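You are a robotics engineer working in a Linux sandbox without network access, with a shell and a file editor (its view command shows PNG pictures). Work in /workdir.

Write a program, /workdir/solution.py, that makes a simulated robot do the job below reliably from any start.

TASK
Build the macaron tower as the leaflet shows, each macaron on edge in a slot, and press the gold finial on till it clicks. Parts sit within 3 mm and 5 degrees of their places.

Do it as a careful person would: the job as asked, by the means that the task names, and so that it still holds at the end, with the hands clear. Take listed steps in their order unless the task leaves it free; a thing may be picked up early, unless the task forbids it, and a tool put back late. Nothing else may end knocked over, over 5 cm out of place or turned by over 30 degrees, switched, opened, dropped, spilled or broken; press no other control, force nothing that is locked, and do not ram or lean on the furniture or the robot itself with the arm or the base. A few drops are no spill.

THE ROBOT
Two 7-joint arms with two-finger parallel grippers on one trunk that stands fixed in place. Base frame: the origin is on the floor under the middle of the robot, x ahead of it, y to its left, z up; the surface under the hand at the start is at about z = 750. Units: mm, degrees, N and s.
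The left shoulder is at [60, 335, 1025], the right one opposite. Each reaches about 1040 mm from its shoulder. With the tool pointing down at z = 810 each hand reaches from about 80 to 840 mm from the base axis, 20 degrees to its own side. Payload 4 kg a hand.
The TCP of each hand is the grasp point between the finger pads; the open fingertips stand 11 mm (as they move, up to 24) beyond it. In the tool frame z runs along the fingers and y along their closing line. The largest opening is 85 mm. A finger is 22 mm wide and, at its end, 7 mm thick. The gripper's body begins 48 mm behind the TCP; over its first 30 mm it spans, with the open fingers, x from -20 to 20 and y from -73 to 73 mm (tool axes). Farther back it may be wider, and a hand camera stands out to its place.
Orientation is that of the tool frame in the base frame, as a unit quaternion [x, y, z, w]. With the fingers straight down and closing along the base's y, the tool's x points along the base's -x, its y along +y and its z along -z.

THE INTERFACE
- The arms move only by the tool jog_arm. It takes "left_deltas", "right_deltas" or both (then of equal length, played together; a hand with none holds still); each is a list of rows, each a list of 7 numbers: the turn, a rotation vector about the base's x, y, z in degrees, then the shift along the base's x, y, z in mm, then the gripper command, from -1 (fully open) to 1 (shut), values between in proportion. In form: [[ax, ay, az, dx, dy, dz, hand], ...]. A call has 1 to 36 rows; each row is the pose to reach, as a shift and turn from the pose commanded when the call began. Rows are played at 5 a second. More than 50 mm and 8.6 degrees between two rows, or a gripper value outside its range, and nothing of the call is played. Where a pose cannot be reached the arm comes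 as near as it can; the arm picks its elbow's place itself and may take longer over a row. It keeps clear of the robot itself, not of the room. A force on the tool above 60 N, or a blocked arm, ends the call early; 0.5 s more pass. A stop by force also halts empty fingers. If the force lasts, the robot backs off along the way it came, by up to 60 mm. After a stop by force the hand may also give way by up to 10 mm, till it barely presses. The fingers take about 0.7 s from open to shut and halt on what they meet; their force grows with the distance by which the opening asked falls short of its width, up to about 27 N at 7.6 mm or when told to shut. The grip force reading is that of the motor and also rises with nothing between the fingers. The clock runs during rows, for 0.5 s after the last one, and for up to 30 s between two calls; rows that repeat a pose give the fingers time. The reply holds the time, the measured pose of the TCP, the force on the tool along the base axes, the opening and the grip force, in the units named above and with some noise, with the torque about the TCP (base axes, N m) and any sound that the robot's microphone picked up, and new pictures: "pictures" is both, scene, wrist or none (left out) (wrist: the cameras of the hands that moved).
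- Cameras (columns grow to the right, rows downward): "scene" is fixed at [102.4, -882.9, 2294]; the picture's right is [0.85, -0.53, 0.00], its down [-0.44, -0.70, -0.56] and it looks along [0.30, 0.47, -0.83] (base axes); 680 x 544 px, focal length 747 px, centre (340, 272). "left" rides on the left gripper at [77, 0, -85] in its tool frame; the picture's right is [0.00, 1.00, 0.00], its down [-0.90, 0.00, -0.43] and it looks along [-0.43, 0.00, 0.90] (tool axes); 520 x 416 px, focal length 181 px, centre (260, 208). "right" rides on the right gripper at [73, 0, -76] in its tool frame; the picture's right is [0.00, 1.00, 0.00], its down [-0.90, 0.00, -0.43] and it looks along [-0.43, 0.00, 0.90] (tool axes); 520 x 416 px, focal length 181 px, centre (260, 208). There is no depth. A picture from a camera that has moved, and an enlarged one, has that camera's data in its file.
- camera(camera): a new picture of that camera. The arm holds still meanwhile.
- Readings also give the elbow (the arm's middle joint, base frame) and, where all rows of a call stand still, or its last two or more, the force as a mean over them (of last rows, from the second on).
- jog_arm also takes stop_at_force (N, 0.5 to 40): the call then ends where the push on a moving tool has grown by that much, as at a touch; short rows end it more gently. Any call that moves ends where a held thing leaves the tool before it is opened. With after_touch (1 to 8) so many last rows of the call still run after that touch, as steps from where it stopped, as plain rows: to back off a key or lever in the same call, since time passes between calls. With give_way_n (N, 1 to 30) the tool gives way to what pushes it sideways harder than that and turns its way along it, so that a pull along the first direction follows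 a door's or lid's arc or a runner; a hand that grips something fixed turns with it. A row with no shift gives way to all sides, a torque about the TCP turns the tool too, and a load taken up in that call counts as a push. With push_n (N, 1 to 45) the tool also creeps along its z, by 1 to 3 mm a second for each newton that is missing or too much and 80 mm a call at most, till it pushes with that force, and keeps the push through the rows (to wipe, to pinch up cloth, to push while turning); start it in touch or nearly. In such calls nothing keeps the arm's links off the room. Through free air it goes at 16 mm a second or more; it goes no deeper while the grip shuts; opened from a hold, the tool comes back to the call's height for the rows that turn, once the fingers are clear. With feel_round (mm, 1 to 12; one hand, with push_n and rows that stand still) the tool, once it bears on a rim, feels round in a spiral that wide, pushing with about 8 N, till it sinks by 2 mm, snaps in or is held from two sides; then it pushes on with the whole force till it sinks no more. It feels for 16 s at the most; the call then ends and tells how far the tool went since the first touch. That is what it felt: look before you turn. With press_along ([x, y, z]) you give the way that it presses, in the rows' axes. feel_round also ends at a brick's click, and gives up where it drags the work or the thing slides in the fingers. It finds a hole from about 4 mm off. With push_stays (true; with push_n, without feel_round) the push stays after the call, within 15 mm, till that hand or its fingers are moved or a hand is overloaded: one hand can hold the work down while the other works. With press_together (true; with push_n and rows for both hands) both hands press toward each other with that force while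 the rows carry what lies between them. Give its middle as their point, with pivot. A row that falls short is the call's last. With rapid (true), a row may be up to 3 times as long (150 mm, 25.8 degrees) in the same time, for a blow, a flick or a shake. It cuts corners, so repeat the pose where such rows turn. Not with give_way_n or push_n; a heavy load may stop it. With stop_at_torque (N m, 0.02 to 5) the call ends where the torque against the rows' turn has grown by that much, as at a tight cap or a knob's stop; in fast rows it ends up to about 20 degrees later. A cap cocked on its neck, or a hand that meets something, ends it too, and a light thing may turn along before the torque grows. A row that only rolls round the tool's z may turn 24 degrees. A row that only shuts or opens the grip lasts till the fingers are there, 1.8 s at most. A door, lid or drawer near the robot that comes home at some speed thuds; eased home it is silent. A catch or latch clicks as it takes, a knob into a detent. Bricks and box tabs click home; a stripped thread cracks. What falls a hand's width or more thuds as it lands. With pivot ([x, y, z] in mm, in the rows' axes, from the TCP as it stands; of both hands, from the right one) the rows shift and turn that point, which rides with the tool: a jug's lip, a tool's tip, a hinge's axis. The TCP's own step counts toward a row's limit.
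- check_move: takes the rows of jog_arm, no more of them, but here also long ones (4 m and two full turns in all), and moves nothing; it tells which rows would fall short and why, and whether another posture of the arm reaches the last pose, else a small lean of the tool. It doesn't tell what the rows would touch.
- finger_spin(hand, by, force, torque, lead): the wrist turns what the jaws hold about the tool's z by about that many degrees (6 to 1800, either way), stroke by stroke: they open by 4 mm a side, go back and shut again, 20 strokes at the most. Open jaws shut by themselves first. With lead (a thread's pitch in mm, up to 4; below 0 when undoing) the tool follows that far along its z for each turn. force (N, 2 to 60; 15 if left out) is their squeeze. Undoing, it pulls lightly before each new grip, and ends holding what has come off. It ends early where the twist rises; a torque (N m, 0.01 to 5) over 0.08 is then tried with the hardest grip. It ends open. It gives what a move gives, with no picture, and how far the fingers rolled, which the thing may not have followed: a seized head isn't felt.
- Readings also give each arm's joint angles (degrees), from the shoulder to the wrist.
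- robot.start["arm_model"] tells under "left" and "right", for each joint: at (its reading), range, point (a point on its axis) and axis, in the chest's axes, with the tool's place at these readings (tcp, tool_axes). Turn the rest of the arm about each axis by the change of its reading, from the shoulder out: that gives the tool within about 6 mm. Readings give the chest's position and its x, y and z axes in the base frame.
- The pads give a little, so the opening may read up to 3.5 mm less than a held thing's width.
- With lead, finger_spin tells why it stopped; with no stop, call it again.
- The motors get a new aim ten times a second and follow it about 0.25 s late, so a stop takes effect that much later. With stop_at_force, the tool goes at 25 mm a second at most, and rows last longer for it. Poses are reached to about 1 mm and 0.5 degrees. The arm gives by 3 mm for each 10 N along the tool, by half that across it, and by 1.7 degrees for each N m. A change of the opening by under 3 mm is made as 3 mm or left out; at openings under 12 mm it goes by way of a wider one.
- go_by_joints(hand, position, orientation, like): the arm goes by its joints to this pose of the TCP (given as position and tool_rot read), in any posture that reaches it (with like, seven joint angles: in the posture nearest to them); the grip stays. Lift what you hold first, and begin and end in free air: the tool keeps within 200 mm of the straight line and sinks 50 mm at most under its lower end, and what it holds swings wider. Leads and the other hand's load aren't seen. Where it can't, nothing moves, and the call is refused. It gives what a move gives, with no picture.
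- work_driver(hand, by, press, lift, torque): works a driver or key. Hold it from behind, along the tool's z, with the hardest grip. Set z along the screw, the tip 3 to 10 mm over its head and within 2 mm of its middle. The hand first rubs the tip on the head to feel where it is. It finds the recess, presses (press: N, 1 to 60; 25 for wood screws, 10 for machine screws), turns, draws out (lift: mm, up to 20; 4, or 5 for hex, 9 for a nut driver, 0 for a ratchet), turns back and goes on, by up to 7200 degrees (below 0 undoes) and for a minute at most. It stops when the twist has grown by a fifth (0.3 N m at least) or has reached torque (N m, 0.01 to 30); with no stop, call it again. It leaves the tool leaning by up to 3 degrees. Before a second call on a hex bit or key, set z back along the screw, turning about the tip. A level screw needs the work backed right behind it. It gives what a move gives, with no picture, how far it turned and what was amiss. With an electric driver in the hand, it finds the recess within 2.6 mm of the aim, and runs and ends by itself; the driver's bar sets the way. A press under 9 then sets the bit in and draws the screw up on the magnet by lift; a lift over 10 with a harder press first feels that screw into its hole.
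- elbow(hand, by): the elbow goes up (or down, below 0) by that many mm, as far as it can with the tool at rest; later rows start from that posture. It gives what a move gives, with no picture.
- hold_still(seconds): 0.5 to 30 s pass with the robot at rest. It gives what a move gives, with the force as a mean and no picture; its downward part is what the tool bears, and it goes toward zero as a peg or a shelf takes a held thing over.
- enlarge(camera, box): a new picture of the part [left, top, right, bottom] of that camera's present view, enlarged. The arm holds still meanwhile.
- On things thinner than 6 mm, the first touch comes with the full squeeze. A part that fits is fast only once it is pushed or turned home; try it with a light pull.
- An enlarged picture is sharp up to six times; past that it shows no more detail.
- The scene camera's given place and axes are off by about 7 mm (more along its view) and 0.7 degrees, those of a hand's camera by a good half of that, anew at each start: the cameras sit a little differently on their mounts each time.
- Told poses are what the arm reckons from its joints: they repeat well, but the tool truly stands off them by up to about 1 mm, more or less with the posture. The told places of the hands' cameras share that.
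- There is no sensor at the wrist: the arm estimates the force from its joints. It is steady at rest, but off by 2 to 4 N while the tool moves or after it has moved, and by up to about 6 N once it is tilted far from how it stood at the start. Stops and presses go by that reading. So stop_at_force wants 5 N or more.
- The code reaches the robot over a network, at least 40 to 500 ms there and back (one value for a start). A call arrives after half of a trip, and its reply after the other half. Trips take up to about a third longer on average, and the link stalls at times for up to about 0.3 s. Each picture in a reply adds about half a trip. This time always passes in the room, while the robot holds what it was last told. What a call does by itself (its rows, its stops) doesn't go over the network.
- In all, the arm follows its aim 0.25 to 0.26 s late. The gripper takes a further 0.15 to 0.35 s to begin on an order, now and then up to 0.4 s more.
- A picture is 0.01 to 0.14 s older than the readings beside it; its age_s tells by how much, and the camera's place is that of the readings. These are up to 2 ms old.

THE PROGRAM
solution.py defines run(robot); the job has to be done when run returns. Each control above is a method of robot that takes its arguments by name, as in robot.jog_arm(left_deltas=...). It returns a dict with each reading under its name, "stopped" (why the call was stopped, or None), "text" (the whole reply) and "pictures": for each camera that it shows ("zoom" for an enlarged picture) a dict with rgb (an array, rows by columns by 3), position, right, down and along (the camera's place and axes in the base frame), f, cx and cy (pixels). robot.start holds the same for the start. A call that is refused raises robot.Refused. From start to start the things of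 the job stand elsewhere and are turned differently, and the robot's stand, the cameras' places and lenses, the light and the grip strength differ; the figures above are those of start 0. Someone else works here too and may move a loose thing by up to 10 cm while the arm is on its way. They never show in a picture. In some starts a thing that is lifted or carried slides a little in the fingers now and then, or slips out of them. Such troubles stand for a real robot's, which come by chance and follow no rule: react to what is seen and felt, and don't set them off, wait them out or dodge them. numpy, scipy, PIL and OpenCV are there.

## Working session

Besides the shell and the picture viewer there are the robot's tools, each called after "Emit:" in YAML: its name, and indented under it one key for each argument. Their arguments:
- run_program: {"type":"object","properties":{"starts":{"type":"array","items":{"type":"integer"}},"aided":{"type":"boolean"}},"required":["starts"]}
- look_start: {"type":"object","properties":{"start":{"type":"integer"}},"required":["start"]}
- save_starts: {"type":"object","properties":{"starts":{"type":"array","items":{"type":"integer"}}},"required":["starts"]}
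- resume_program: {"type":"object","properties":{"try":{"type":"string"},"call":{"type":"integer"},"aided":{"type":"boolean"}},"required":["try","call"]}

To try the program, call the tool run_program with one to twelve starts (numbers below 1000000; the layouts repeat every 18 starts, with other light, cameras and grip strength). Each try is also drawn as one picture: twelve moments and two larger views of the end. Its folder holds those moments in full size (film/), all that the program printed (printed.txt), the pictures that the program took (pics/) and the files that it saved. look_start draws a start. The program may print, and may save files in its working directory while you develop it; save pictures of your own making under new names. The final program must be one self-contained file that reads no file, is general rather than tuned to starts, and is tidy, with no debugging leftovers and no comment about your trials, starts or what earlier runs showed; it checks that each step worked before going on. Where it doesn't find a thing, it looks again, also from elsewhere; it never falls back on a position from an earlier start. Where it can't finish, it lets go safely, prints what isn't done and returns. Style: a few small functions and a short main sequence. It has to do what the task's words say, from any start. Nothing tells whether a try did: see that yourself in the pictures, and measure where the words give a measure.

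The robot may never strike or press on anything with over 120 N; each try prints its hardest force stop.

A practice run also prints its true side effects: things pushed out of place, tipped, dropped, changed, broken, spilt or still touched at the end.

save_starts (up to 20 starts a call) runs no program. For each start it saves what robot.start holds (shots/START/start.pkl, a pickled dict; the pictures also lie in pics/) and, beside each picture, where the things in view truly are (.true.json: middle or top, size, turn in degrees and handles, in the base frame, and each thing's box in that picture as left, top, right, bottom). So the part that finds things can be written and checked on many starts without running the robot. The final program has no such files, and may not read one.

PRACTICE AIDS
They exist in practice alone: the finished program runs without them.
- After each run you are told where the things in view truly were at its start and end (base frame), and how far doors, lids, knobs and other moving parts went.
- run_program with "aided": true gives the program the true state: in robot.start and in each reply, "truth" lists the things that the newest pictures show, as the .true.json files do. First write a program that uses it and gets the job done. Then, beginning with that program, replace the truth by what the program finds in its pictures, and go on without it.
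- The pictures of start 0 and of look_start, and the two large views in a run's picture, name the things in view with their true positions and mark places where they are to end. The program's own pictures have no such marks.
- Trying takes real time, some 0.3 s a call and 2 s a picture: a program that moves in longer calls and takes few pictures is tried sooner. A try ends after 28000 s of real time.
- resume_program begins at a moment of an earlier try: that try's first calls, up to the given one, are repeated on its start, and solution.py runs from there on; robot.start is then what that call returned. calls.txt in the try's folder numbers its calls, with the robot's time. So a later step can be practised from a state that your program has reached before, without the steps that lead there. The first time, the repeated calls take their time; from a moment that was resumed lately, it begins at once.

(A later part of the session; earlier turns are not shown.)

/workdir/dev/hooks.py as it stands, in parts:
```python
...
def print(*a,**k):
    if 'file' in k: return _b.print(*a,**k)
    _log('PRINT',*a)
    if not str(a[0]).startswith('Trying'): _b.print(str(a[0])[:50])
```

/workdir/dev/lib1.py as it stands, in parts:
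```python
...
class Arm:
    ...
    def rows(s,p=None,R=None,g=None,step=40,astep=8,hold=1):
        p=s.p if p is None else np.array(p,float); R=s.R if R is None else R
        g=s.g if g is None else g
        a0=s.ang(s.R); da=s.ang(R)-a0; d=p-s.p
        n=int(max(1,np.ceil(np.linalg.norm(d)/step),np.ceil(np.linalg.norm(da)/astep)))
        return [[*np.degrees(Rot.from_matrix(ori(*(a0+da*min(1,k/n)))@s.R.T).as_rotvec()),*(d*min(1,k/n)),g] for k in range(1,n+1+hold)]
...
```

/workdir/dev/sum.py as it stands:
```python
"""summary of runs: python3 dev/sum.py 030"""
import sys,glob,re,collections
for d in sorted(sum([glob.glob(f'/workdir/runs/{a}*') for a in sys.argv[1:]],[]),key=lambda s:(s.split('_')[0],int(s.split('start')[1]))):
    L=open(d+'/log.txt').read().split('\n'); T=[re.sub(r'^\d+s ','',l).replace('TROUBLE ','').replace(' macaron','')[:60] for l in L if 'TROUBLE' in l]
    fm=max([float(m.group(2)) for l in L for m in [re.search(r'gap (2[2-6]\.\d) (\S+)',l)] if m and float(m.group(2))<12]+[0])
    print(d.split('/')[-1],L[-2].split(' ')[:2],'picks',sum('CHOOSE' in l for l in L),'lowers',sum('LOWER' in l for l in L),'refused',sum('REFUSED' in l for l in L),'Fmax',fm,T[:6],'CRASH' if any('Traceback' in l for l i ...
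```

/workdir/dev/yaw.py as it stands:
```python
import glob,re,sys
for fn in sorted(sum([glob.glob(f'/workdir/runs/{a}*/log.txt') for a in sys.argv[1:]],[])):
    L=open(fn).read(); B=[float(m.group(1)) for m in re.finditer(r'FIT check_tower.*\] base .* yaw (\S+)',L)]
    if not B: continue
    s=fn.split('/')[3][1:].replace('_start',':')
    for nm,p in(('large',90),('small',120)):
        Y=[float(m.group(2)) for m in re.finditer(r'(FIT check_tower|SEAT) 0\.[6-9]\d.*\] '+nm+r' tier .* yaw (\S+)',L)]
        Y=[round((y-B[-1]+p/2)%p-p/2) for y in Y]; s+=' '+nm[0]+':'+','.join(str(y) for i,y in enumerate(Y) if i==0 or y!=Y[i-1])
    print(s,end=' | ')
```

Emit:
run_program:
  starts: [87,88,89,90,91,92,93,94,95,96,97,98]
  aided: true

```text
start 87: the program ran to its end; ended at 938 s after 756 calls; force stops 0; side effects: none; picture: runs/039_start87/film.png
truly, at the start (base frame, mm): tower base middle [604.0, -4.0, 773.0], turned -89.0 degrees; tower column middle [627.0, 381.0, 776.0], turned 87.0 degrees; large tier middle [779.0, 303.0, 768.0], turned -4.0 degrees; tower column middle [679.0, -404.0, 776.0], turned 68.0 degrees; small tier middle [823.0, -389.0, 768.0], turned -87.0 degrees; purple macaron middle [518.0, 301.0, 780.0], turned -11.0 degrees; purple macaron middle [495.0, -233.0, 780.0], turned -4.0 degrees; purple macaron middle [569.0, 173.0, 780.0], turned -11.0 degrees; purple macaron middle [573.0, -181.0, 780.0], turned -4.0 degrees; purple macaron middle [497.0, 187.0, 780.0], turned -11.0 degrees; teal macaron middle [569.0, -239.0, 780.0], turned -4.0 degrees; teal macaron middle [507.0, 244.0, 780.0], turned -11.0 degrees; teal macaron middle [591.0, 287.0, 780.0], turned -11.0 degrees; teal macaron middle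 [491.0, -291.0, 780.0], turned -4.0 degrees; white macaron middle [499.0, -175.0, 780.0], turned -4.0 degrees; white macaron middle [580.0, 230.0, 780.0], turned -11.0 degrees
truly, at the end (base frame, mm): tower base middle [604.0, -4.0, 773.0], turned -89.0 degrees; tower column middle [605.0, -5.0, 874.0], turned 18.0 degrees; large tier middle [605.0, -4.0, 842.0], turned -89.0 degrees; tower column middle [604.0, -4.0, 810.0], turned 125.0 degrees; small tier middle [606.0, -5.0, 906.0], turned -88.0 degrees; purple macaron middle [582.0, 61.0, 784.0], turned -72.0 degrees; purple macaron middle [661.0, 39.0, 784.0], turned 36.0 degrees; purple macaron middle [662.0, -45.0, 784.0], turned -35.0 degrees; purple macaron middle [583.0, -72.0, 784.0], turned 72.0 degrees; purple macaron middle [533.0, -6.0, 784.0], turned 1.0 degrees; teal macaron middle [657.0, -3.0, 848.0], turned 1.0 degrees; teal macaron middle [550.0, -5.0, 848.0], turned 1.0 degrees; teal macaron middle [605.0, 49.0, 848.0], turned -89.0 degrees; teal macaron middle [605.0, -57.0, 848.0], turned 90.0 degrees; white macaron middle [625.0, 32.0, 912.0], turned 60.0 degrees; white macaron middle [626.0, -38.0, 912.0], turned -58.0 degrees
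The tower is built.

start 88: the program ran to its end; ended at 938 s after 705 calls; force stops 0; side effects: none; picture: runs/039_start88/film.png
truly, at the start (base frame, mm): tower base middle [634.0, 98.0, 773.0], turned -179.0 degrees; tower column middle [549.0, 517.0, 776.0], turned -121.0 degrees; large tier middle [796.0, 486.0, 768.0], turned 113.0 degrees; tower column middle [554.0, -343.0, 776.0], turned -42.0 degrees; small tier middle [787.0, -286.0, 768.0], turned -176.0 degrees; purple macaron middle [504.0, 390.0, 780.0], turned 2.0 degrees; purple macaron middle [577.0, -154.0, 780.0], turned -12.0 degrees; purple macaron middle [583.0, 277.0, 780.0], turned 2.0 degrees; purple macaron middle [661.0, -113.0, 780.0], turned -12.0 degrees; purple macaron middle [509.0, 274.0, 780.0], turned 2.0 degrees; teal macaron middle [649.0, -169.0, 780.0], turned -12.0 degrees; teal macaron middle [507.0, 332.0, 780.0], turned 2.0 degrees; teal macaron middle [578.0, 393.0, 780.0], turned 2.0 degrees; teal macaron middle [565.0, -211.0, 780.0], turned -12.0 degrees; white macaron middle [588.0, -98.0, 780.0], turned -12.0 degrees; white macaron middle [581.0, 335.0, 780.0], turned 2.0 degrees
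truly, at the end (base frame, mm): tower base middle [634.0, 98.0, 773.0], turned -179.0 degrees; large tier middle [635.0, 98.0, 842.0], turned 73.0 degrees; small tier middle [636.0, 97.0, 906.0], turned -107.0 degrees; purple macaron middle [568.0, 119.0, 784.0], turned -17.0 degrees; purple macaron middle [702.0, 121.0, 784.0], turned 19.0 degrees; purple macaron middle [593.0, 40.0, 784.0], turned 53.0 degrees; purple macaron middle [632.0, 168.0, 784.0], turned -89.0 degrees; teal macaron middle [619.0, 44.0, 848.0], turned 73.0 degrees; teal macaron middle [581.0, 113.0, 848.0], turned -17.0 degrees; teal macaron middle [651.0, 150.0, 848.0], turned 73.0 degrees; white macaron middle [598.0, 108.0, 912.0], turned -17.0 degrees; white macaron middle [644.0, 59.0, 912.0], turned -77.0 degrees; white macaron middle [664.0, 123.0, 912.0], turned 44.0 degrees; tower finial middle [636.0, 97.0, 941.0], turned 92.0 degrees; macaron rack middle [544.0, 334.0, 763.0], turned -88.0 degrees
The tower is built.

start 89: the program ran to its end; ended at 930 s after 809 calls; force stops 0; side effects: none; picture: runs/039_start89/film.png
truly, at the start (base frame, mm): tower base middle [620.0, -69.0, 773.0], turned -97.0 degrees; tower column middle [611.0, 333.0, 776.0], turned -94.0 degrees; large tier middle [747.0, 226.0, 768.0], turned -92.0 degrees; tower column middle [515.0, -443.0, 776.0], turned 4.0 degrees; small tier middle [777.0, -396.0, 768.0], turned -124.0 degrees; purple macaron middle [470.0, 195.0, 780.0], turned 28.0 degrees; purple macaron middle [487.0, -299.0, 780.0], turned -1.0 degrees; purple macaron middle [590.0, 128.0, 780.0], turned 28.0 degrees; purple macaron middle [561.0, -242.0, 780.0], turned -1.0 degrees; purple macaron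 middle [524.0, 93.0, 780.0], turned 28.0 degrees; teal macaron middle [561.0, -300.0, 780.0], turned -1.0 degrees; teal macaron middle [497.0, 144.0, 780.0], turned 28.0 degrees; teal macaron middle [535.0, 230.0, 780.0], turned 28.0 degrees; teal macaron middle [486.0, -357.0, 780.0], turned -1.0 degrees; white macaron middle [487.0, -241.0, 780.0], turned -1.0 degrees; white macaron middle [562.0, 179.0, 780.0], turned 28.0 degrees
truly, at the end (base frame, mm): tower base middle [620.0, -69.0, 773.0], turned -97.0 degrees; large tier middle [620.0, -70.0, 842.0], turned -97.0 degrees; small tier middle [620.0, -69.0, 906.0], turned -96.0 degrees; purple macaron middle [606.0, -2.0, 784.0], turned -79.0 degrees; purple macaron middle [671.0, -118.0, 784.0], turned -43.0 degrees; purple macaron middle [550.0, -61.0, 784.0], turned -6.0 degrees; purple macaron middle [590.0, -132.0, 784.0], turned 64.0 degrees; purple macaron middle [682.0, -35.0, 784.0], turned 29.0 degrees; teal macaron middle [612.0, -124.0, 848.0], turned 83.0 degrees; teal macaron middle [567.0, -64.0, 848.0], turned -7.0 degrees; teal macaron middle [627.0, -17.0, 848.0], turned -97.0 degrees; teal macaron middle [672.0, -77.0, 848.0], turned -7.0 degrees; white macaron middle [644.0, -35.0, 912.0], turned 54.0 degrees; white macaron middle [636.0, -106.0, 912.0], turned -66.0 degrees; white macaron middle [581.0, -64.0, 912.0], turned -6.0 degrees; tower finial middle [620.0, -69.0, 941.0], turned 79.0 degrees
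The tower is built.

start 90: the program ran to its end; ended at 799 s after 724 calls; force stops 0; side effects: none; picture: runs/039_start90/film.png
truly, at the start (base frame, mm): tower base middle [640.0, -13.0, 773.0], turned -80.0 degrees; tower column middle [435.0, 233.0, 776.0], turned -134.0 degrees; large tier middle [768.0, 252.0, 768.0], turned -90.0 degrees; tower column middle [521.0, -397.0, 776.0], turned -154.0 degrees; small tier middle [753.0, -338.0, 768.0], turned -76.0 degrees; purple macaron middle [559.0, 274.0, 780.0], turned 3.0 degrees; purple macaron middle [483.0, -258.0, 780.0], turned 11.0 degrees; purple macaron middle [639.0, 162.0, 780.0], turned 3.0 degrees; purple macaron middle [545.0, -187.0, 780.0], turned 11.0 degrees; purple macaron middle [565.0, 158.0, 780.0], turned 3.0 degrees; teal macaron middle [556.0, -244.0, 780.0], turned 11.0 degrees; teal macaron middle [562.0, 216.0, 780.0], turned 3.0 degrees; teal macaron middle [633.0, 278.0, 780.0], turned 3.0 degrees; teal macaron middle [494.0, -315.0, 780.0], turned 11.0 degrees; white macaron middle [473.0, -201.0, 780.0], turned 11.0 degrees; white macaron middle [636.0, 220.0, 780.0], turned 3.0 degrees
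truly, at the end (base frame, mm): tower base middle [640.0, -13.0, 773.0], turned -80.0 degrees; large tier middle [640.0, -14.0, 842.0], turned -81.0 degrees; small tier middle [641.0, -14.0, 906.0], turned -79.0 degrees; purple macaron middle [570.0, -25.0, 784.0], turned 10.0 degrees; purple macaron middle [701.0, -44.0, 784.0], turned -26.0 degrees; teal macaron middle [648.0, -66.0, 848.0], turned 99.0 degrees; white macaron middle [653.0, 23.0, 912.0], turned 71.0 degrees; white macaron middle [668.0, -46.0, 912.0], turned -49.0 degrees; white macaron middle [603.0, -21.0, 912.0], turned 11.0 degrees; tower finial middle [641.0, -14.0, 941.0], turned -125.0 degrees; macaron rack middle [520.0, -251.0, 763.0], turned -79.0 degrees; macaron rack middle [599.0, 218.0, 763.0], turned -87.0 degrees
The tower is built.

start 91: the program ran to its end; ended at 833 s after 708 calls; force stops 0; side effects: none; picture: runs/039_start91/film.png
truly, at the start (base frame, mm): tower base middle [510.0, -61.0, 773.0], turned -98.0 degrees; tower column middle [471.0, 127.0, 776.0], turned -66.0 degrees; large tier middle [834.0, 288.0, 768.0], turned 123.0 degrees; tower column middle [409.0, -442.0, 776.0], turned 105.0 degrees; small tier middle [745.0, -240.0, 768.0], turned 100.0 degrees; purple macaron middle [551.0, 210.0, 780.0], turned 9.0 degrees; purple macaron middle [481.0, -307.0, 780.0], turned 20.0 degrees; purple macaron middle [641.0, 107.0, 780.0], turned 9.0 degrees; purple macaron middle [531.0, -227.0, 780.0], turned 20.0 degrees; purple macaron middle [568.0, 95.0, 780.0], turned 9.0 degrees; teal macaron middle [550.0, -281.0, 780.0], turned 20.0 degrees; teal macaron middle [560.0, 153.0, 780.0], turned 9.0 degrees; teal macaron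 middle [624.0, 221.0, 780.0], turned 9.0 degrees; teal macaron middle [501.0, -361.0, 780.0], turned 20.0 degrees; white macaron middle [461.0, -252.0, 780.0], turned 20.0 degrees; white macaron middle [633.0, 164.0, 780.0], turned 9.0 degrees
truly, at the end (base frame, mm): tower base middle [510.0, -61.0, 773.0], turned -98.0 degrees; large tier middle [510.0, -62.0, 842.0], turned -8.0 degrees; small tier middle [511.0, -61.0, 906.0], turned 141.0 degrees; purple macaron middle [560.0, -107.0, 784.0], turned -44.0 degrees; purple macaron middle [480.0, -125.0, 784.0], turned 64.0 degrees; purple macaron middle [439.0, -52.0, 784.0], turned -8.0 degrees; teal macaron middle [503.0, -116.0, 848.0], turned 83.0 degrees; teal macaron middle [455.0, -55.0, 848.0], turned -7.0 degrees; teal macaron middle [564.0, -69.0, 848.0], turned -9.0 degrees; white macaron middle [470.0, -55.0, 912.0], turned -9.0 degrees; white macaron middle [525.0, -100.0, 912.0], turned -68.0 degrees; white macaron middle [535.0, -31.0, 912.0], turned 51.0 degrees; tower finial middle [511.0, -61.0, 941.0], turned -74.0 degrees; macaron rack middle [516.0, -294.0, 763.0], turned -70.0 degrees; macaron rack middle [596.0, 158.0, 763.0], turned -81.0 degrees
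The tower is built.

start 92: the program ran to its end; ended at 964 s after 707 calls; force stops 0; side effects: none; picture: runs/039_start92/film.png
truly, at the start (base frame, mm): tower base middle [690.0, 49.0, 773.0], turned -176.0 degrees; tower column middle [523.0, 388.0, 776.0], turned 75.0 degrees; large tier middle [833.0, 389.0, 768.0], turned 18.0 degrees; tower column middle [402.0, -264.0, 776.0], turned -7.0 degrees; small tier middle [854.0, -261.0, 768.0], turned 154.0 degrees; purple macaron middle [553.0, 318.0, 780.0], turned 0.0 degrees; purple macaron middle [557.0, -190.0, 780.0], turned -33.0 degrees; purple macaron middle [627.0, 202.0, 780.0], turned 0.0 degrees; purple macaron middle [650.0, -181.0, 780.0], turned -33.0 degrees; purple macaron middle [553.0, 202.0, 780.0], turned 0.0 degrees; teal macaron middle [619.0, -229.0, 780.0], turned -33.0 degrees; teal macaron middle [553.0, 260.0, 780.0], turned 0.0 degrees; teal macaron middle [627.0, 318.0, 780.0], turned 0.0 degrees; teal macaron middle [525.0, -238.0, 780.0], turned -33.0 degrees; white macaron middle [588.0, -141.0, 780.0], turned -33.0 degrees; white macaron middle [627.0, 260.0, 780.0], turned 0.0 degrees
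truly, at the end (base frame, mm): tower base middle [690.0, 49.0, 773.0], turned -176.0 degrees; tower column middle [690.0, 49.0, 810.0], turned -29.0 degrees; large tier middle [690.0, 50.0, 842.0], turned -13.0 degrees; tower column middle [691.0, 49.0, 874.0], turned -100.0 degrees; small tier middle [691.0, 49.0, 906.0], turned 137.0 degrees; purple macaron middle [624.0, 66.0, 784.0], turned -14.0 degrees; purple macaron middle [755.0, 74.0, 784.0], turned 22.0 degrees; purple macaron middle [654.0, -10.0, 784.0], turned 58.0 degrees; purple macaron middle [734.0, -4.0, 784.0], turned -50.0 degrees; teal macaron middle [678.0, -5.0, 848.0], turned 77.0 degrees; teal macaron middle [742.0, 38.0, 848.0], turned -13.0 degrees; teal macaron middle [639.0, 62.0, 848.0], turned -13.0 degrees; teal macaron middle [703.0, 103.0, 848.0], turned 77.0 degrees; white macaron middle [718.0, 77.0, 912.0], turned 48.0 degrees; white macaron middle [702.0, 12.0, 912.0], turned -73.0 degrees; white macaron middle [651.0, 58.0, 912.0], turned -12.0 degrees
The tower is built.

start 93: the program ran to its end; ended at 1346 s after 877 calls; force stops 0; side effects: none; picture: runs/039_start93/film.png
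truly, at the start (base frame, mm): tower base middle [625.0, -61.0, 773.0], turned 93.0 degrees; tower column middle [508.0, 101.0, 776.0], turned 44.0 degrees; large tier middle [876.0, 292.0, 768.0], turned -11.0 degrees; tower column middle [502.0, -448.0, 776.0], turned -142.0 degrees; small tier middle [684.0, -271.0, 768.0], turned 75.0 degrees; purple macaron middle [598.0, 213.0, 780.0], turned -3.0 degrees; purple macaron middle [456.0, -290.0, 780.0], turned 4.0 degrees; purple macaron middle [667.0, 93.0, 780.0], turned -3.0 degrees; purple macaron middle [526.0, -227.0, 780.0], turned 4.0 degrees; purple macaron middle [593.0, 97.0, 780.0], turned -3.0 degrees; teal macaron middle [530.0, -285.0, 780.0], turned 4.0 degrees; teal macaron middle [595.0, 155.0, 780.0], turned -3.0 degrees; teal macaron middle [672.0, 209.0, 780.0], turned -3.0 degrees; teal macaron middle [461.0, -348.0, 780.0], turned 4.0 degrees; white macaron middle [452.0, -232.0, 780.0], turned 4.0 degrees; white macaron middle [669.0, 151.0, 780.0], turned -3.0 degrees
truly, at the end (base frame, mm): tower base middle [625.0, -61.0, 773.0], turned 93.0 degrees; large tier middle [624.0, -61.0, 842.0], turned -122.0 degrees; small tier middle [624.0, -60.0, 906.0], turned 118.0 degrees; purple macaron middle [566.0, -24.0, 784.0], turned -32.0 degrees; purple macaron middle [571.0, -105.0, 784.0], turned 39.0 degrees; purple macaron middle [651.0, -126.0, 784.0], turned -68.0 degrees; purple macaron middle [696.0, -57.0, 784.0], turned 3.0 degrees; purple macaron middle [641.0, 5.0, 784.0], turned -105.0 degrees; teal macaron middle [595.0, -106.0, 848.0], turned 57.0 degrees; teal macaron middle [669.0, -90.0, 848.0], turned -32.0 degrees; teal macaron middle [578.0, -33.0, 848.0],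 turned -32.0 degrees; teal macaron middle [652.0, -16.0, 848.0], turned 58.0 degrees; white macaron middle [658.0, -41.0, 912.0], turned 28.0 degrees; white macaron middle [591.0, -40.0, 912.0], turned -32.0 degrees; white macaron middle [624.0, -99.0, 912.0], turned 88.0 degrees; tower finial middle [624.0, -60.0, 941.0], turned 74.0 degrees
The tower is built.

start 94: the program ran to its end; ended at 889 s after 765 calls; force stops 0; side effects: none; picture: runs/039_start94/film.png
truly, at the start (base frame, mm): tower base middle [574.0, -3.0, 773.0], turned -100.0 degrees; tower column middle [739.0, 282.0, 776.0], turned -176.0 degrees; large tier middle [815.0, 93.0, 768.0], turned -79.0 degrees; tower column middle [676.0, -419.0, 776.0], turned 96.0 degrees; small tier middle [798.0, -327.0, 768.0], turned -75.0 degrees; purple macaron middle [594.0, 298.0, 780.0], turned -7.0 degrees; purple macaron middle [566.0, -221.0, 780.0], turned -2.0 degrees; purple macaron middle [653.0, 174.0, 780.0], turned -7.0 degrees; purple macaron middle [642.0, -165.0, 780.0], turned -2.0 degrees; purple macaron middle [580.0, 183.0, 780.0], turned -7.0 degrees; teal macaron middle [640.0, -223.0, 780.0], turned -2.0 degrees; teal macaron middle [587.0, 241.0, 780.0], turned -7.0 degrees; teal macaron middle [668.0, 289.0, 780.0], turned -7.0 degrees; teal macaron middle [564.0, -278.0, 780.0], turned -2.0 degrees; white macaron middle [568.0, -163.0, 780.0], turned -2.0 degrees; white macaron middle [660.0, 231.0, 780.0], turned -7.0 degrees
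truly, at the end (base frame, mm): tower base middle [574.0, -3.0, 773.0], turned -100.0 degrees; large tier middle [575.0, -3.0, 842.0], turned -99.0 degrees; small tier middle [575.0, -3.0, 906.0], turned 20.0 degrees; purple macaron middle [542.0, -64.0, 784.0], turned 61.0 degrees; purple macaron middle [505.0, 9.0, 784.0], turned -9.0 degrees; purple macaron middle [622.0, -53.0, 784.0], turned -46.0 degrees; teal macaron middle [629.0, -12.0, 848.0], turned -9.0 degrees; teal macaron middle [521.0, 5.0, 848.0], turned -8.0 degrees; teal macaron middle [566.0, -58.0, 848.0], turned 81.0 degrees; white macaron middle [536.0, 4.0, 912.0], turned -9.0 degrees; white macaron middle [588.0, -39.0, 912.0], turned -70.0 degrees; white macaron middle [601.0, 29.0, 912.0], turned 50.0 degrees; tower finial middle [575.0, -3.0, 941.0], turned -23.0 degrees; macaron rack middle [603.0, -222.0, 763.0], turned -92.0 degrees; macaron rack middle [623.0, 235.0, 763.0], turned -97.0 degrees
The tower is built.

start 95: the program ran to its end; ended at 958 s after 708 calls; force stops 0; side effects: none; picture: runs/039_start95/film.png
truly, at the start (base frame, mm): tower base middle [649.0, 0.0, 773.0], turned -86.0 degrees; tower column middle [478.0, 115.0, 776.0], turned 92.0 degrees; large tier middle [807.0, 357.0, 768.0], turned 156.0 degrees; tower column middle [727.0, -179.0, 776.0], turned -166.0 degrees; small tier middle [774.0, -359.0, 768.0], turned 1.0 degrees; purple macaron middle [569.0, 290.0, 780.0], turned -10.0 degrees; purple macaron middle [464.0, -243.0, 780.0], turned 18.0 degrees; purple macaron middle [621.0, 163.0, 780.0], turned -10.0 degrees; purple macaron middle [516.0, -165.0, 780.0], turned 18.0 degrees; purple macaron middle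 [548.0, 176.0, 780.0], turned -10.0 degrees; teal macaron middle [534.0, -221.0, 780.0], turned 18.0 degrees; teal macaron middle [558.0, 233.0, 780.0], turned -10.0 degrees; teal macaron middle [642.0, 277.0, 780.0], turned -10.0 degrees; teal macaron middle [481.0, -298.0, 780.0], turned 18.0 degrees; white macaron middle [446.0, -188.0, 780.0], turned 18.0 degrees; white macaron middle [631.0, 220.0, 780.0], turned -10.0 degrees
truly, at the end (base frame, mm): tower base middle [649.0, 0.0, 773.0], turned -86.0 degrees; tower column middle [650.0, 0.0, 874.0], turned 40.0 degrees; large tier middle [649.0, 0.0, 842.0], turned 95.0 degrees; tower column middle [649.0, 0.0, 810.0], turned -140.0 degrees; small tier middle [649.0, 0.0, 906.0], turned 35.0 degrees; purple macaron middle [632.0, -66.0, 784.0], turned 76.0 degrees; purple macaron middle [579.0, -5.0, 784.0], turned 4.0 degrees; purple macaron middle [707.0, -36.0, 784.0], turned -32.0 degrees; teal macaron middle [702.0, 5.0, 848.0], turned 5.0 degrees; teal macaron middle [596.0, -6.0, 848.0], turned 5.0 degrees; teal macaron middle [644.0, 52.0, 848.0], turned -85.0 degrees; teal macaron middle [655.0, -53.0, 848.0], turned 95.0 degrees; white macaron middle [611.0, -4.0, 912.0], turned 5.0 degrees; white macaron middle [673.0, -34.0, 912.0], turned -55.0 degrees; white macaron middle [667.0, 37.0, 912.0], turned 65.0 degrees; tower finial middle [649.0, 0.0, 941.0], turned -94.0 degrees
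The tower is built.

start 96: the program ran to its end; ended at 953 s after 814 calls; force stops 0; side effects: none; picture: runs/039_start96/film.png
truly, at the start (base frame, mm): tower base middle [654.0, 44.0, 773.0], turned -91.0 degrees; tower column middle [480.0, 49.0, 776.0], turned -98.0 degrees; large tier middle [778.0, 384.0, 768.0], turned 99.0 degrees; tower column middle [386.0, -331.0, 776.0], turned -59.0 degrees; small tier middle [740.0, -155.0, 768.0], turned -94.0 degrees; purple macaron middle [480.0, 328.0, 780.0], turned -18.0 degrees; purple macaron middle [499.0, -172.0, 780.0], turned -4.0 degrees; purple macaron middle [514.0, 195.0, 780.0], turned -18.0 degrees; purple macaron middle [577.0, -119.0, 780.0], turned -4.0 degrees; purple macaron middle [444.0, 218.0, 780.0], turned -18.0 degrees; teal macaron middle [573.0, -177.0, 780.0], turned -4.0 degrees; teal macaron middle [462.0, 273.0, 780.0], turned -18.0 degrees; teal macaron middle [550.0, 305.0, 780.0], turned -18.0 degrees; teal macaron middle [495.0, -230.0, 780.0], turned -4.0 degrees; white macaron middle [503.0, -114.0, 780.0], turned -4.0 degrees; white macaron middle [532.0, 250.0, 780.0], turned -18.0 degrees
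truly, at the end (base frame, mm): tower base middle [654.0, 44.0, 773.0], turned -91.0 degrees; large tier middle [655.0, 44.0, 842.0], turned 89.0 degrees; small tier middle [655.0, 44.0, 906.0], turned -90.0 degrees; purple macaron middle [709.0, 3.0, 784.0], turned -37.0 degrees; purple macaron middle [631.0, -21.0, 784.0], turned 71.0 degrees; purple macaron middle [585.0, 45.0, 784.0], turned -1.0 degrees; teal macaron middle [602.0, 44.0, 848.0], turned -1.0 degrees; teal macaron middle [653.0, -12.0, 848.0], turned 89.0 degrees; white macaron middle [674.0, 79.0, 912.0], turned 59.0 degrees; white macaron middle [675.0, 9.0, 912.0], turned -60.0 degrees; white macaron middle [615.0, 44.0, 912.0], turned 0.0 degrees; tower finial middle [655.0, 44.0, 941.0], turned -148.0 degrees; macaron rack middle [497.0, 262.0, 763.0], turned -108.0 degrees; macaron rack middle [536.0, -175.0, 763.0], turned -94.0 degrees
The tower is built.

start 97: the program ran to its end; ended at 1020 s after 888 calls; force stops 0; side effects: none; picture: runs/039_start97/film.png
truly, at the start (base frame, mm): tower base middle [612.0, -49.0, 773.0], turned -89.0 degrees; tower column middle [528.0, 335.0, 776.0], turned -113.0 degrees; large tier middle [801.0, 275.0, 768.0], turned -24.0 degrees; tower column middle [698.0, -550.0, 776.0], turned 13.0 degrees; small tier middle [828.0, -391.0, 768.0], turned -135.0 degrees; purple macaron middle [532.0, 230.0, 780.0], turned -10.0 degrees; purple macaron middle [451.0, -298.0, 780.0], turned 34.0 degrees; purple macaron middle [584.0, 103.0, 780.0], turned -10.0 degrees; purple macaron middle [480.0, -208.0, 780.0], turned 34.0 degrees; purple macaron middle [512.0, 116.0, 780.0], turned -10.0 degrees; teal macaron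 middle [513.0, -256.0, 780.0], turned 34.0 degrees; teal macaron middle [522.0, 173.0, 780.0], turned -10.0 degrees; teal macaron middle [605.0, 217.0, 780.0], turned -10.0 degrees; teal macaron middle [484.0, -346.0, 780.0], turned 34.0 degrees; white macaron middle [419.0, -250.0, 780.0], turned 34.0 degrees; white macaron middle [595.0, 160.0, 780.0], turned -10.0 degrees
truly, at the end (base frame, mm): tower base middle [612.0, -49.0, 773.0], turned -89.0 degrees; large tier middle [613.0, -48.0, 842.0], turned -89.0 degrees; small tier middle [614.0, -48.0, 906.0], turned -88.0 degrees; purple macaron middle [542.0, -50.0, 784.0], turned 1.0 degrees; purple macaron middle [592.0, -116.0, 784.0], turned 73.0 degrees; purple macaron middle [590.0, 17.0, 784.0], turned -71.0 degrees; teal macaron middle [613.0, 6.0, 848.0], turned -89.0 degrees; teal macaron middle [559.0, -49.0, 848.0], turned 1.0 degrees; teal macaron middle [613.0, -103.0, 848.0], turned 91.0 degrees; white macaron middle [575.0, -50.0, 912.0], turned 2.0 degrees; white macaron middle [636.0, -83.0, 912.0], turned -58.0 degrees; white macaron middle [633.0, -12.0, 912.0], turned 62.0 degrees; tower finial middle [614.0, -48.0, 941.0], turned 146.0 degrees; macaron rack middle [482.0, -277.0, 763.0], turned -56.0 degrees; macaron rack middle [558.0, 167.0, 763.0], turned -100.0 degrees
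The tower is built.

start 98: the program ran to its end; ended at 1203 s after 723 calls; force stops 0; side effects: none; picture: runs/039_start98/film.png
truly, at the start (base frame, mm): tower base middle [701.0, 37.0, 773.0], turned 82.0 degrees; tower column middle [410.0, 263.0, 776.0], turned -82.0 degrees; large tier middle [586.0, 476.0, 768.0], turned 12.0 degrees; tower column middle [592.0, -204.0, 776.0], turned -41.0 degrees; small tier middle [884.0, -275.0, 768.0], turned 98.0 degrees; purple macaron middle [536.0, 310.0, 780.0], turned 13.0 degrees; purple macaron middle [453.0, -69.0, 780.0], turned 9.0 degrees; purple macaron middle [635.0, 214.0, 780.0], turned 13.0 degrees; purple macaron middle [517.0, 0.0, 780.0], turned 9.0 degrees; purple macaron middle [563.0, 197.0, 780.0], turned 13.0 degrees; teal macaron middle [526.0, -58.0, 780.0], turned 9.0 degrees; teal macaron middle [550.0, 254.0, 780.0], turned 13.0 degrees; teal macaron middle [608.0, 327.0, 780.0], turned 13.0 degrees; teal macaron middle [462.0, -127.0, 780.0], turned 9.0 degrees; white macaron middle [444.0, -12.0, 780.0], turned 9.0 degrees; white macaron middle [622.0, 271.0, 780.0], turned 13.0 degrees
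truly, at the end (base frame, mm): tower base middle [701.0, 37.0, 773.0], turned 82.0 degrees; large tier middle [701.0, 37.0, 842.0], turned -61.0 degrees; small tier middle [701.0, 37.0, 906.0], turned -179.0 degrees; purple macaron middle [712.0, -32.0, 784.0], turned -81.0 degrees; purple macaron middle [732.0, 99.0, 784.0], turned 64.0 degrees; purple macaron middle [651.0, 85.0, 784.0], turned -44.0 degrees; teal macaron middle [749.0, 63.0, 848.0], turned 29.0 degrees; teal macaron middle [727.0, -10.0, 848.0], turned -61.0 degrees; teal macaron middle [676.0, 83.0, 848.0], turned -61.0 degrees; white macaron middle [736.0, 18.0, 912.0], turned -30.0 degrees; white macaron middle [701.0, 79.0, 912.0], turned -89.0 degrees; white macaron middle [665.0, 16.0, 912.0], turned 31.0 degrees; tower finial middle [701.0, 37.0, 941.0], turned 92.0 degrees; macaron rack middle [586.0, 262.0, 763.0], turned -77.0 degrees
The tower is built.
```

```bash
cd /workdir; python3 dev/sum.py 039 | cut -c1-300; python3 dev/slides.py 039 | cut -c1-220; python3 dev/yaw.py 039 | cut -c1-600; ls runs/039_start87; ls runs/039_start87/film
```

```text
039_start87 ['938s', '#756'] picks 18 lowers 37 refused 3 Fmax 5.4 [] 
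039_start88 ['938s', '#705'] picks 18 lowers 35 refused 0 Fmax 3.9 [] 
039_start89 ['930s', '#809'] picks 19 lowers 38 refused 0 Fmax 4.8 ['#337 the fingers missed the large tier'] 
039_start90 ['799s', '#724'] picks 18 lowers 37 refused 0 Fmax 3.1 [] 
039_start91 ['832s', '#708'] picks 17 lowers 35 refused 0 Fmax 3.5 [] 
039_start92 ['964s', '#707'] picks 17 lowers 35 refused 0 Fmax 3.8 [] 
039_start93 ['1346s', '#877'] picks 21 lowers 40 refused 0 Fmax 3.2 ['#339 the large tier slipped out of the fingers', '#763 the finial slipped out of the fingers', '#805 the finial slipped out of the fingers'] 
039_start94 ['889s', '#765'] picks 19 lowers 39 refused 0 Fmax 3.9 [] 
039_start95 ['958s', '#708'] picks 17 lowers 35 refused 0 Fmax 3.7 [] 
039_start96 ['953s', '#814'] picks 20 lowers 39 refused 0 Fmax 3.2 ['#681 the finial slipped out of the fingers', '#723 the finial slipped out of the fingers'] 
039_start97 ['1020s', '#888'] picks 21 lowers 41 refused 0 Fmax 3.5 ['#317 the column slipped out of the fingers', '#819 the finial slipped out of the fingers'] 
039_start98 ['1202s', '#723'] picks 18 lowers 37 refused 0 Fmax 8.6 [] 
039_start93 #339 SLIP large jog z846 p44 t4 dep7.8 | #763 SLIP finial jog z935 p160 t7 dep9.9 | #805 SLIP finial jog z905 p126 t7 dep9.9
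039_start94 #427 teal 0.84 [1,0,3,0,0,0] p315
039_start96 #681 SLIP finial jog z860 p415 t9 dep10.0 | #723 SLIP finial jog z904 p203 t6 dep10.0
039_start97 #317 SLIP column jog z890 p366 t7 dep10.0 | #506 teal 0.84 [0,0,4,0,1,0] p275 | #650 colu 0.66 [1,0,4,0,-9,0] p260 | #654 colu 0.59 [2,0,3,0,-7,0] p336 | #819 SLIP finial jog z816 p749 t13 dep10.0
39:87 l:0,-1,0 s:1,0 | 39:88 l:0,1 s:0,1,0 | 39:89 l:0,-1 s:1,0 | 39:90 l:-2,-1,-2,-1 s:1 | 39:91 l:0 s:-1,-2 | 39:92 l:0,1 s:1,2,1,0 | 39:93 l:0,-1,0 s:0,1 | 39:94 l:1,2,1,2 s:0 | 39:95 l:1,2 s:1 | 39:96 l:0 s:0,1,0,2,1 | 39:97 l:0,-1 s:0,1,0 | 39:98 l:1 s:0,2 | 
calls.txt
film
film.png
fits.pkl
log.txt
pics
printed.txt
solution.py
00_0s.png
01_50s.png
02_87s.png
03_130s.png
04_188s.png
05_234s.png
06_327s.png
07_404s.png
08_557s.png
09_761s.png
10_846s.png
11_938s.png
```

```bash
cd /workdir; cat dev/sum.py | head -20; for s in 98 87 89; do echo == $s; grep -E '#[0-9]+ +(jog|go_)' runs/039_start$s/log.txt | python3 -c "
import sys,re,numpy as np
for l in sys.stdin:
    m=re.search(r'F \[([^\]]*)\]',l); f=np.array([float(x) for x in m.group(1).split(',')])
    if abs(f).max()>4.5: print(re.sub(' +',' ',l)[:170].rstrip())
" | head -8; done
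```

```text
"""summary of runs: python3 dev/sum.py 030"""
import sys,glob,re,collections
for d in sorted(sum([glob.glob(f'/workdir/runs/{a}*') for a in sys.argv[1:]],[]),key=lambda s:(s.split('_')[0],int(s.split('start')[1]))):
    L=open(d+'/log.txt').read().split('\n'); T=[re.sub(r'^\d+s ','',l).replace('TROUBLE ','').replace(' macaron','')[:60] for l in L if 'TROUBLE' in l]
    fm=max([float(m.group(2)) for l in L for m in [re.search(r'gap (2[2-6]\.\d) (\S+)',l)] if m and float(m.group(2))<12]+[0])
    print(d.split('/')[-1],L[-2].split(' ')[:2],'picks',sum('CHOOSE' in l for l in L),'lowers',sum('LOWER' in l for l in L),'refused',sum('REFUSED' in l for l in L),'Fmax',fm,T[:6],'CRASH' if any('Traceback' in l for l in L) else '')
== 98
516s #311 jog l [701.5 43.1 823.6] F [-5.4, 0.8, 1.6] gap 25.5 29.3 q [ 21 61 14 50 -35 67 -94] elb 203 14
1191s #718 jog l [703.3 36.4 997. ] F [-1.2, 1.3, 17.1] gap 0.0 19.9 q [23 43 -1 56 -2 61 7] elb 224
1194s #719 jog l [704.8 35.4 996.3] F [-2.2, 2.8, 25.6] gap 0.0 19.8 q [23 43 -1 56 -2 60 7] elb 224 {'heard': 'snap'}
== 87
636s #524 jog l [626.3 379.6 790.5] F [-2.9, 1.1, 4.6] gap 25.5 23.2 q [ -3 48 1 85 2 43 -26] elb 353
931s #752 jog r [611.4 0.4 994.6] F [-2.3, 0.7, 17.3] gap 0.0 14.1 q [31 40 0 59 1 70 -1] elb -196 {'heard': 'snap'}
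== 89
452s #412 jog l [617.9 -68. 902.7] F [0.0, -0.1, -5.3] gap 14.8 18.2 q [35 51 -1 54 1 64 1] elb 149
903s #796 jog l [ 622.6 -6.9 1083.8] F [-0.8, 2.6, -4.6] gap 43.1 0.0 q [ 5 42 -20 54 -26 74 -102] elb 312
924s #805 jog r [625.7 -65.9 994.7] F [-0.3, -0.3, 18.1] gap 0.0 15.3 q [24 38 -2 63 0 68 5] elb -231 {'heard': 'snap'}
```

View /workdir/runs/039_start97/film.png

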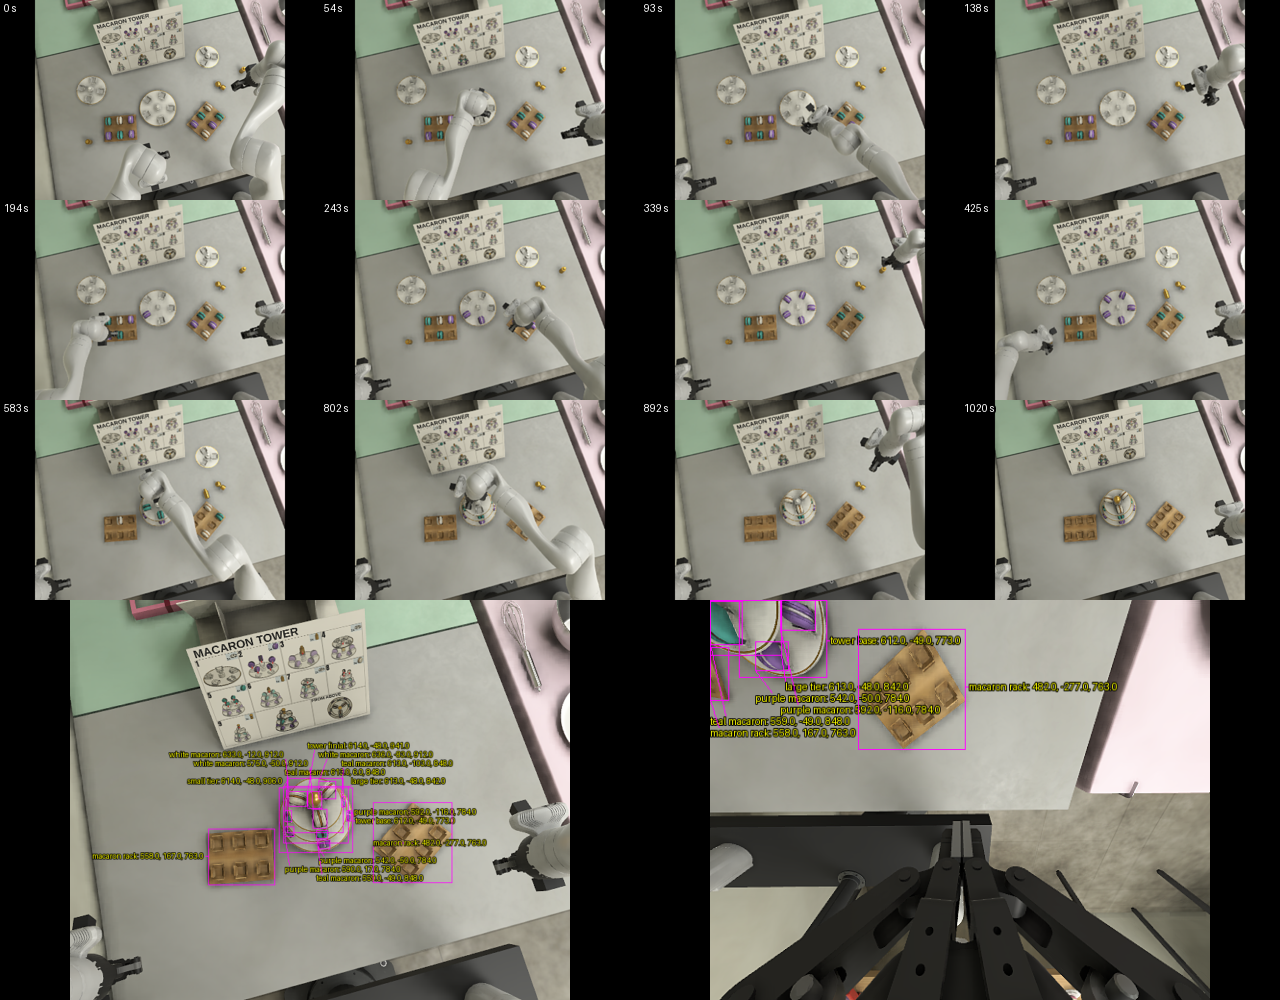

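```bash
cd /workdir; for s in 98 87 89; do echo == $s; n=$(grep -E 'gap 2[2-6]\.[0-9] (4\.[5-9]|[5-9]\.[0-9]|1[01]\.[0-9]) ' runs/039_start$s/log.txt | head -1 | awk '{print substr($2,2)}'); grep -cE 'gap 2[2-6]\.[0-9] (4\.[5-9]|[5-9]\.[0-9]|1[01]\.[0-9]) ' runs/039_start$s/log.txt; W=150 dev/lg 039_start$s $((n-14)) $((n+5)) m | grep -v 'LOWER\|PLAN_'; done
```

```text
== 98
1
#432 jog l [550.7 254. 847.4] F [-1.6, 1.2, 0.4] gap 26.0 3.0 
#434 FIT check_grip 0.82 62 d [-0.1 -0.1 0.6 0. -0.6 0.1] teal [550.4 254.5 824.8] tilt 90.0 az 103 | err [ 0.4 0.5 -0.2] tyaw 13.0 ttilt 90
#435 jog l [551.1 254. 860. ] F [-0.4, 0.5, 0.1] gap 26.0 2.2 
#436 jog l [661.1 107.8 960.5] F [-1.1, 0.0, 0.4] gap 26.0 3.3 
#438 FIT check_tower 0.92 180 d [ 1. 1. 0.2 -0. 0. -0.2] large tier [702.2 36.5 841.9] tilt 0.1 az -112 yaw -151.8 | err [ 1.2 0.5 -0.1] tyaw -61.0 tt
#440 FIT check_grip 0.80 60 d [-0.3 -0. -0.1 0.1 0.5 0.2] teal [664. 103.4 939.3] tilt 90.0 az 28 | err [1. 0.4 1.3] tyaw -62.0 ttilt 90
#441 jog l [724.6 -7.7 917.8] F [-1.3, 0.7, -0.1] gap 26.0 2.6 
#442 jog l [725.4 -6.9 897.3] F [-0.2, 0.3, 0.0] gap 26.0 2.8 
#444 FIT check_grip 0.85 59 d [ 0.2 -0.2 -0.4 -0.2 -0.1 -0.1] teal [728.8 -11.5 876.5] tilt 89.9 az 28 | err [ 0.8 -0.5 0.5] tyaw -62.0 ttilt 90
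#445 jog l [724.7 -7.3 887.1] F [-1.4, 0.7, 0.7] gap 26.0 3.2 9 
#446 jog l [725.1 -7.7 870.7] F [-2.1, 0.6, 1.2] gap 25.5 8.6 8 
#447 jog l [725.5 -7. 869.7] F [-2.0, 1.1, 0.7] gap 37.7 0.1 
#448 jog l [725. -7.3 915.2] F [-1.1, 0.9, -0.2] gap 37.7 0.0 
#449 jog l [662.7 110.1 990.1] F [-2.2, -0.2, 0.9] gap 37.7 0.1 
#451 SEAT 0.92 92 teal [727.9 -10.2 847.1] tilt 90.1 az -151 | err [ 0.9 -0.2 -0.9] tyaw -61.0 ttilt 90
== 87
20
#234 jog l [496.9 186.3 877.8] F [0.4, 2.9, -0.4] gap 37.5 0.0 
#235 jog l [496.9 186.3 877.8] F [0.4, 2.9, -0.4] gap 40.7 0.0 
#238 jog l [497. 186.6 843.1] F [0.5, 1.3, 3.1] gap 40.7 0.0 
#239 jog l [498.2 187. 819.2] F [-1.7, 1.0, 1.3] gap 40.7 0.0 9 
#240 jog l [497. 186.3 802.1] F [-1.0, 3.3, 1.7] gap 40.7 0.0 8 
#241 jog l [496.9 186.1 801.9] F [1.1, -0.1, 0.8] gap 28.8 0.1 
#242 jog l [496.9 186.3 801.9] F [1.1, 0.4, 1.0] gap 26.0 0.7 
#243 jog l [496.9 186.3 801.9] F [1.0, 0.0, 1.0] gap 28.8 0.1 
#244 jog l [496.9 186.3 801.9] F [1.0, 0.1, 1.0] gap 26.0 1.8 
#245 jog l [496.9 186.3 801.9] F [0.9, 0.1, 1.0] gap 28.8 0.1 
#246 jog l [496.9 186.3 801.9] F [1.0, 0.1, 1.0] gap 26.0 1.9 
#247 jog l [496.9 186.3 801.9] F [1.0, 0.1, 1.0] gap 28.8 0.1 
#248 jog l [496.9 186.3 801.9] F [1.0, 0.0, 1.1] gap 25.5 5.0 
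#249 jog l [496.6 186. 847.4] F [-1.6, -0.9, -0.5] gap 25.5 4.4 
#251 FIT check_grip 0.90 60 d [ 0.1 0.2 -0.4 0.5 -1.1 0.4] purple [497.1 185.9 825.9] tilt 89.4 az 79 | err [ 1.1 -0.1 0.9] tyaw -11.0 ttilt 90
#252 jog l [496.4 186.4 860. ] F [-0.4, 1.7, 0.0] gap 25.5 5.0 
#253 jog l [572.6 -4.9 916.8] F [-0.9, 0.7, 2.1] gap 25.5 4.9 
== 89
3
#668 jog r [ 486.3 -240.4 876.7] F [0.7, 1.9, 0.4] gap 40.9 0.1 
#671 jog r [ 486.5 -241.6 841.8] F [1.4, 0.7, 1.1] gap 40.9 0.0 
#672 jog r [ 485.9 -241.8 819.7] F [1.4, 0.7, 1.4] gap 40.9 0.1 9 
#673 jog r [ 486.4 -241.2 802.5] F [1.9, 1.8, -0.4] gap 40.9 0.0 8 
#674 jog r [ 486.5 -241.2 802.6] F [1.9, 1.9, -0.4] gap 28.8 0.1 
#675 jog r [ 486.5 -241.2 802.6] F [1.9, 1.8, -0.4] gap 26.0 0.6 
#676 jog r [ 486.5 -241.2 802.6] F [1.9, 1.9, -0.4] gap 28.8 0.1 
#677 jog r [ 486.5 -241.2 802.6] F [1.9, 1.9, -0.4] gap 26.0 1.4 
#678 jog r [ 486.5 -241.2 802.6] F [1.9, 1.8, -0.4] gap 28.8 0.0 
#679 jog r [ 486.5 -241.2 802.6] F [1.8, 1.9, -0.3] gap 26.0 1.9 
#680 jog r [ 486.5 -241.2 802.6] F [1.8, 1.9, -0.4] gap 28.8 0.1 
#681 jog r [ 486.5 -241.2 802.6] F [1.9, 1.8, -0.3] gap 26.0 2.4 
#682 jog r [ 486.4 -240.9 847.9] F [0.9, 0.9, -2.2] gap 25.5 4.8 
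#684 FIT check_grip 0.88 59 d [ 0.5 0.1 -0.6 -0.1 0.9 0.2] white [ 486.9 -241.2 825.9] tilt 90.0 az 89 | err [-0.1 -0.2 0.9] tyaw 0.0 ttilt 90
#685 jog r [ 486.4 -240.7 860. ] F [1.0, 0.8, -1.5] gap 25.5 4.3 
#686 jog r [ 577.5 -126.6 1030.9] F [0.9, 0.4, -2.2] gap 25.5 3.9 
```

```bash
cd /workdir; cat > dev/sq.py <<'EOF'
import sys,glob,re,collections
H=collections.Counter(); rows=[]
for d in sorted(sum([glob.glob(f'/workdir/runs/{a}*') for a in sys.argv[1:]],[])):
    mac=False;mx=0;ml=''
    for l in open(d+'/log.txt'):
        if 'CHOOSE' in l or 'TROUBLE' in l or 'built' in l:
            if mac: H[int(mx)]+=1
            if mac and mx>5.5: rows.append((d[-11:],re.sub(' +',' ',ml)[:110].strip()))
            mac='macaron' in l and 'CHOOSE' in l; mx=0
        m=re.search(r'gap (\S+) (\S+)',l)
        if mac and m and 20<float(m.group(1))<43 and float(m.group(2))>mx: mx=float(m.group(2)); ml=l
print(sorted(H.items()))
for r in rows: print(*r)
EOF
python3 dev/sq.py 033 034 035 037 038 039; grep -rl -i "dent\|crush" runs/*/printed.txt runs/*/calls.txt 2>/dev/null | head; ls runs | sed 's/_.*//' | uniq -c | tr '\n' ' '
```

```text
[(0, 7), (2, 409), (3, 320), (4, 4), (5, 3), (6, 1), (8, 1), (10, 2), (16, 1), (17, 1), (19, 2), (23, 2), (24, 4), (25, 2), (26, 1)]
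033_start22 457s #439 jog r [565.3 18.4 797.6] F [1.7, 0.8, 3.7] gap 39.2 24.5 q [ 14 61 -2 69 -45 66 -53] elb -247
033_start22 1111s #1004 jog r [ 568.4 -162. 803.1] F [0.6, -1.5, 1.9] gap 25.2 6.2 q [ 18 45 0 86 0 48 -21] elb -244
033_start25 395s #357 jog r [ 400.4 -104.2 779.2] F [1.2, 1.6, 0.8] gap 39.6 10.9 q [ 17 57 -1 83 -22 76 -24] elb -234
033_start25 917s #801 jog r [ 782. -417.5 779.7] F [3.1, 2.5, 1.9] gap 38.4 24.1 q [-28 64 -10 70 -55 40 108] elb -509
033_start31 1512s #1118 jog r [ 817.7 -281.4 774. ] F [-1.8, -0.4, 0.1] gap 38.3 26.2 q [-15 67 -10 64 -52 39 101] elb -43
034_start36 534s #495 jog r [ 494.2 -314.7 802.5] F [-1.0, 0.5, 0.4] gap 24.0 25.6 q [ 2 36 0 108 0 36 8] elb -327
034_start51 656s #564 jog l [580.2 -6.8 797.9] F [-8.0, -0.5, 1.6] gap 42.5 10.2 q [ 11 48 -18 97 -37 15 -70] elb 276
035_start57 282s #244 jog l [666.9 91.9 802.1] F [1.1, -1.1, 0.9] gap 24.4 19.0 q [ 22 60 1 54 -1 66 -18] elb 201
035_start60 552s #494 jog l [461.8 273.5 802.6] F [-1.2, 0.2, 2.7] gap 24.9 19.6 q [ 8 34 0 113 0 34 10] elb 302
037_start60 450s #410 jog r [ 573.4 -178. 803. ] F [0.6, 1.7, 1.4] gap 24.1 23.2 q [ 16 46 0 85 0 49 -21] elb -251
038_start77 505s #449 jog r [ 534.1 -220.3 802.2] F [-2.6, -2.1, 2.1] gap 24.5 17.5 q [13 41 0 97 0 43 5] elb -274
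038_start78 239s #206 jog l [478.7 329.6 802.1] F [-1.4, 0.6, 0.9] gap 25.2 16.0 q [ 0 35 0 111 0 35 19] elb 335
038_start78 324s #283 jog l [445.7 217.8 803.6] F [-0.3, 1.7, 0.1] gap 24.8 24.5 q [ 15 36 -1 108 1 41 2] elb 270
038_start78 612s #561 jog l [460.8 273.7 802.7] F [-1.1, 1.1, -1.3] gap 25.2 23.5 q [ 7 34 0 113 0 33 10] elb 305
038_start85 623s #572 jog r [ 601.7 -135.5 802.5] F [-0.8, -0.6, 1.1] gap 23.1 25.6 q [ 20 50 0 76 0 54 -17] elb -227
039_start91 325s #275 jog r [ 481. -306.7 802.2] F [0.1, 1.2, 1.0] gap 25.1 24.2 q [ 3 35 0 110 0 35 17] elb -322
039_start98 727s #446 jog l [725.1 -7.7 870.7] F [-2.1, 0.6, 1.2] gap 25.5 8.6 q [ 17 63 -20 38 10 68 34] elb 223 8
      1 002       1 003       1 004       1 005       1 006      12 007       2 008       1 009       1 010       8 011       4 012       1 013       1 014       6 015       1 016       1 017       1 018       1 019       1 020       1 021       1 022       1 023       1 024       8 025       8 026       1 027       1 028       1 029       8 030       9 031       8 032       8 033       8 034      12 035       1 036      12 037      12 038      12 039 
```

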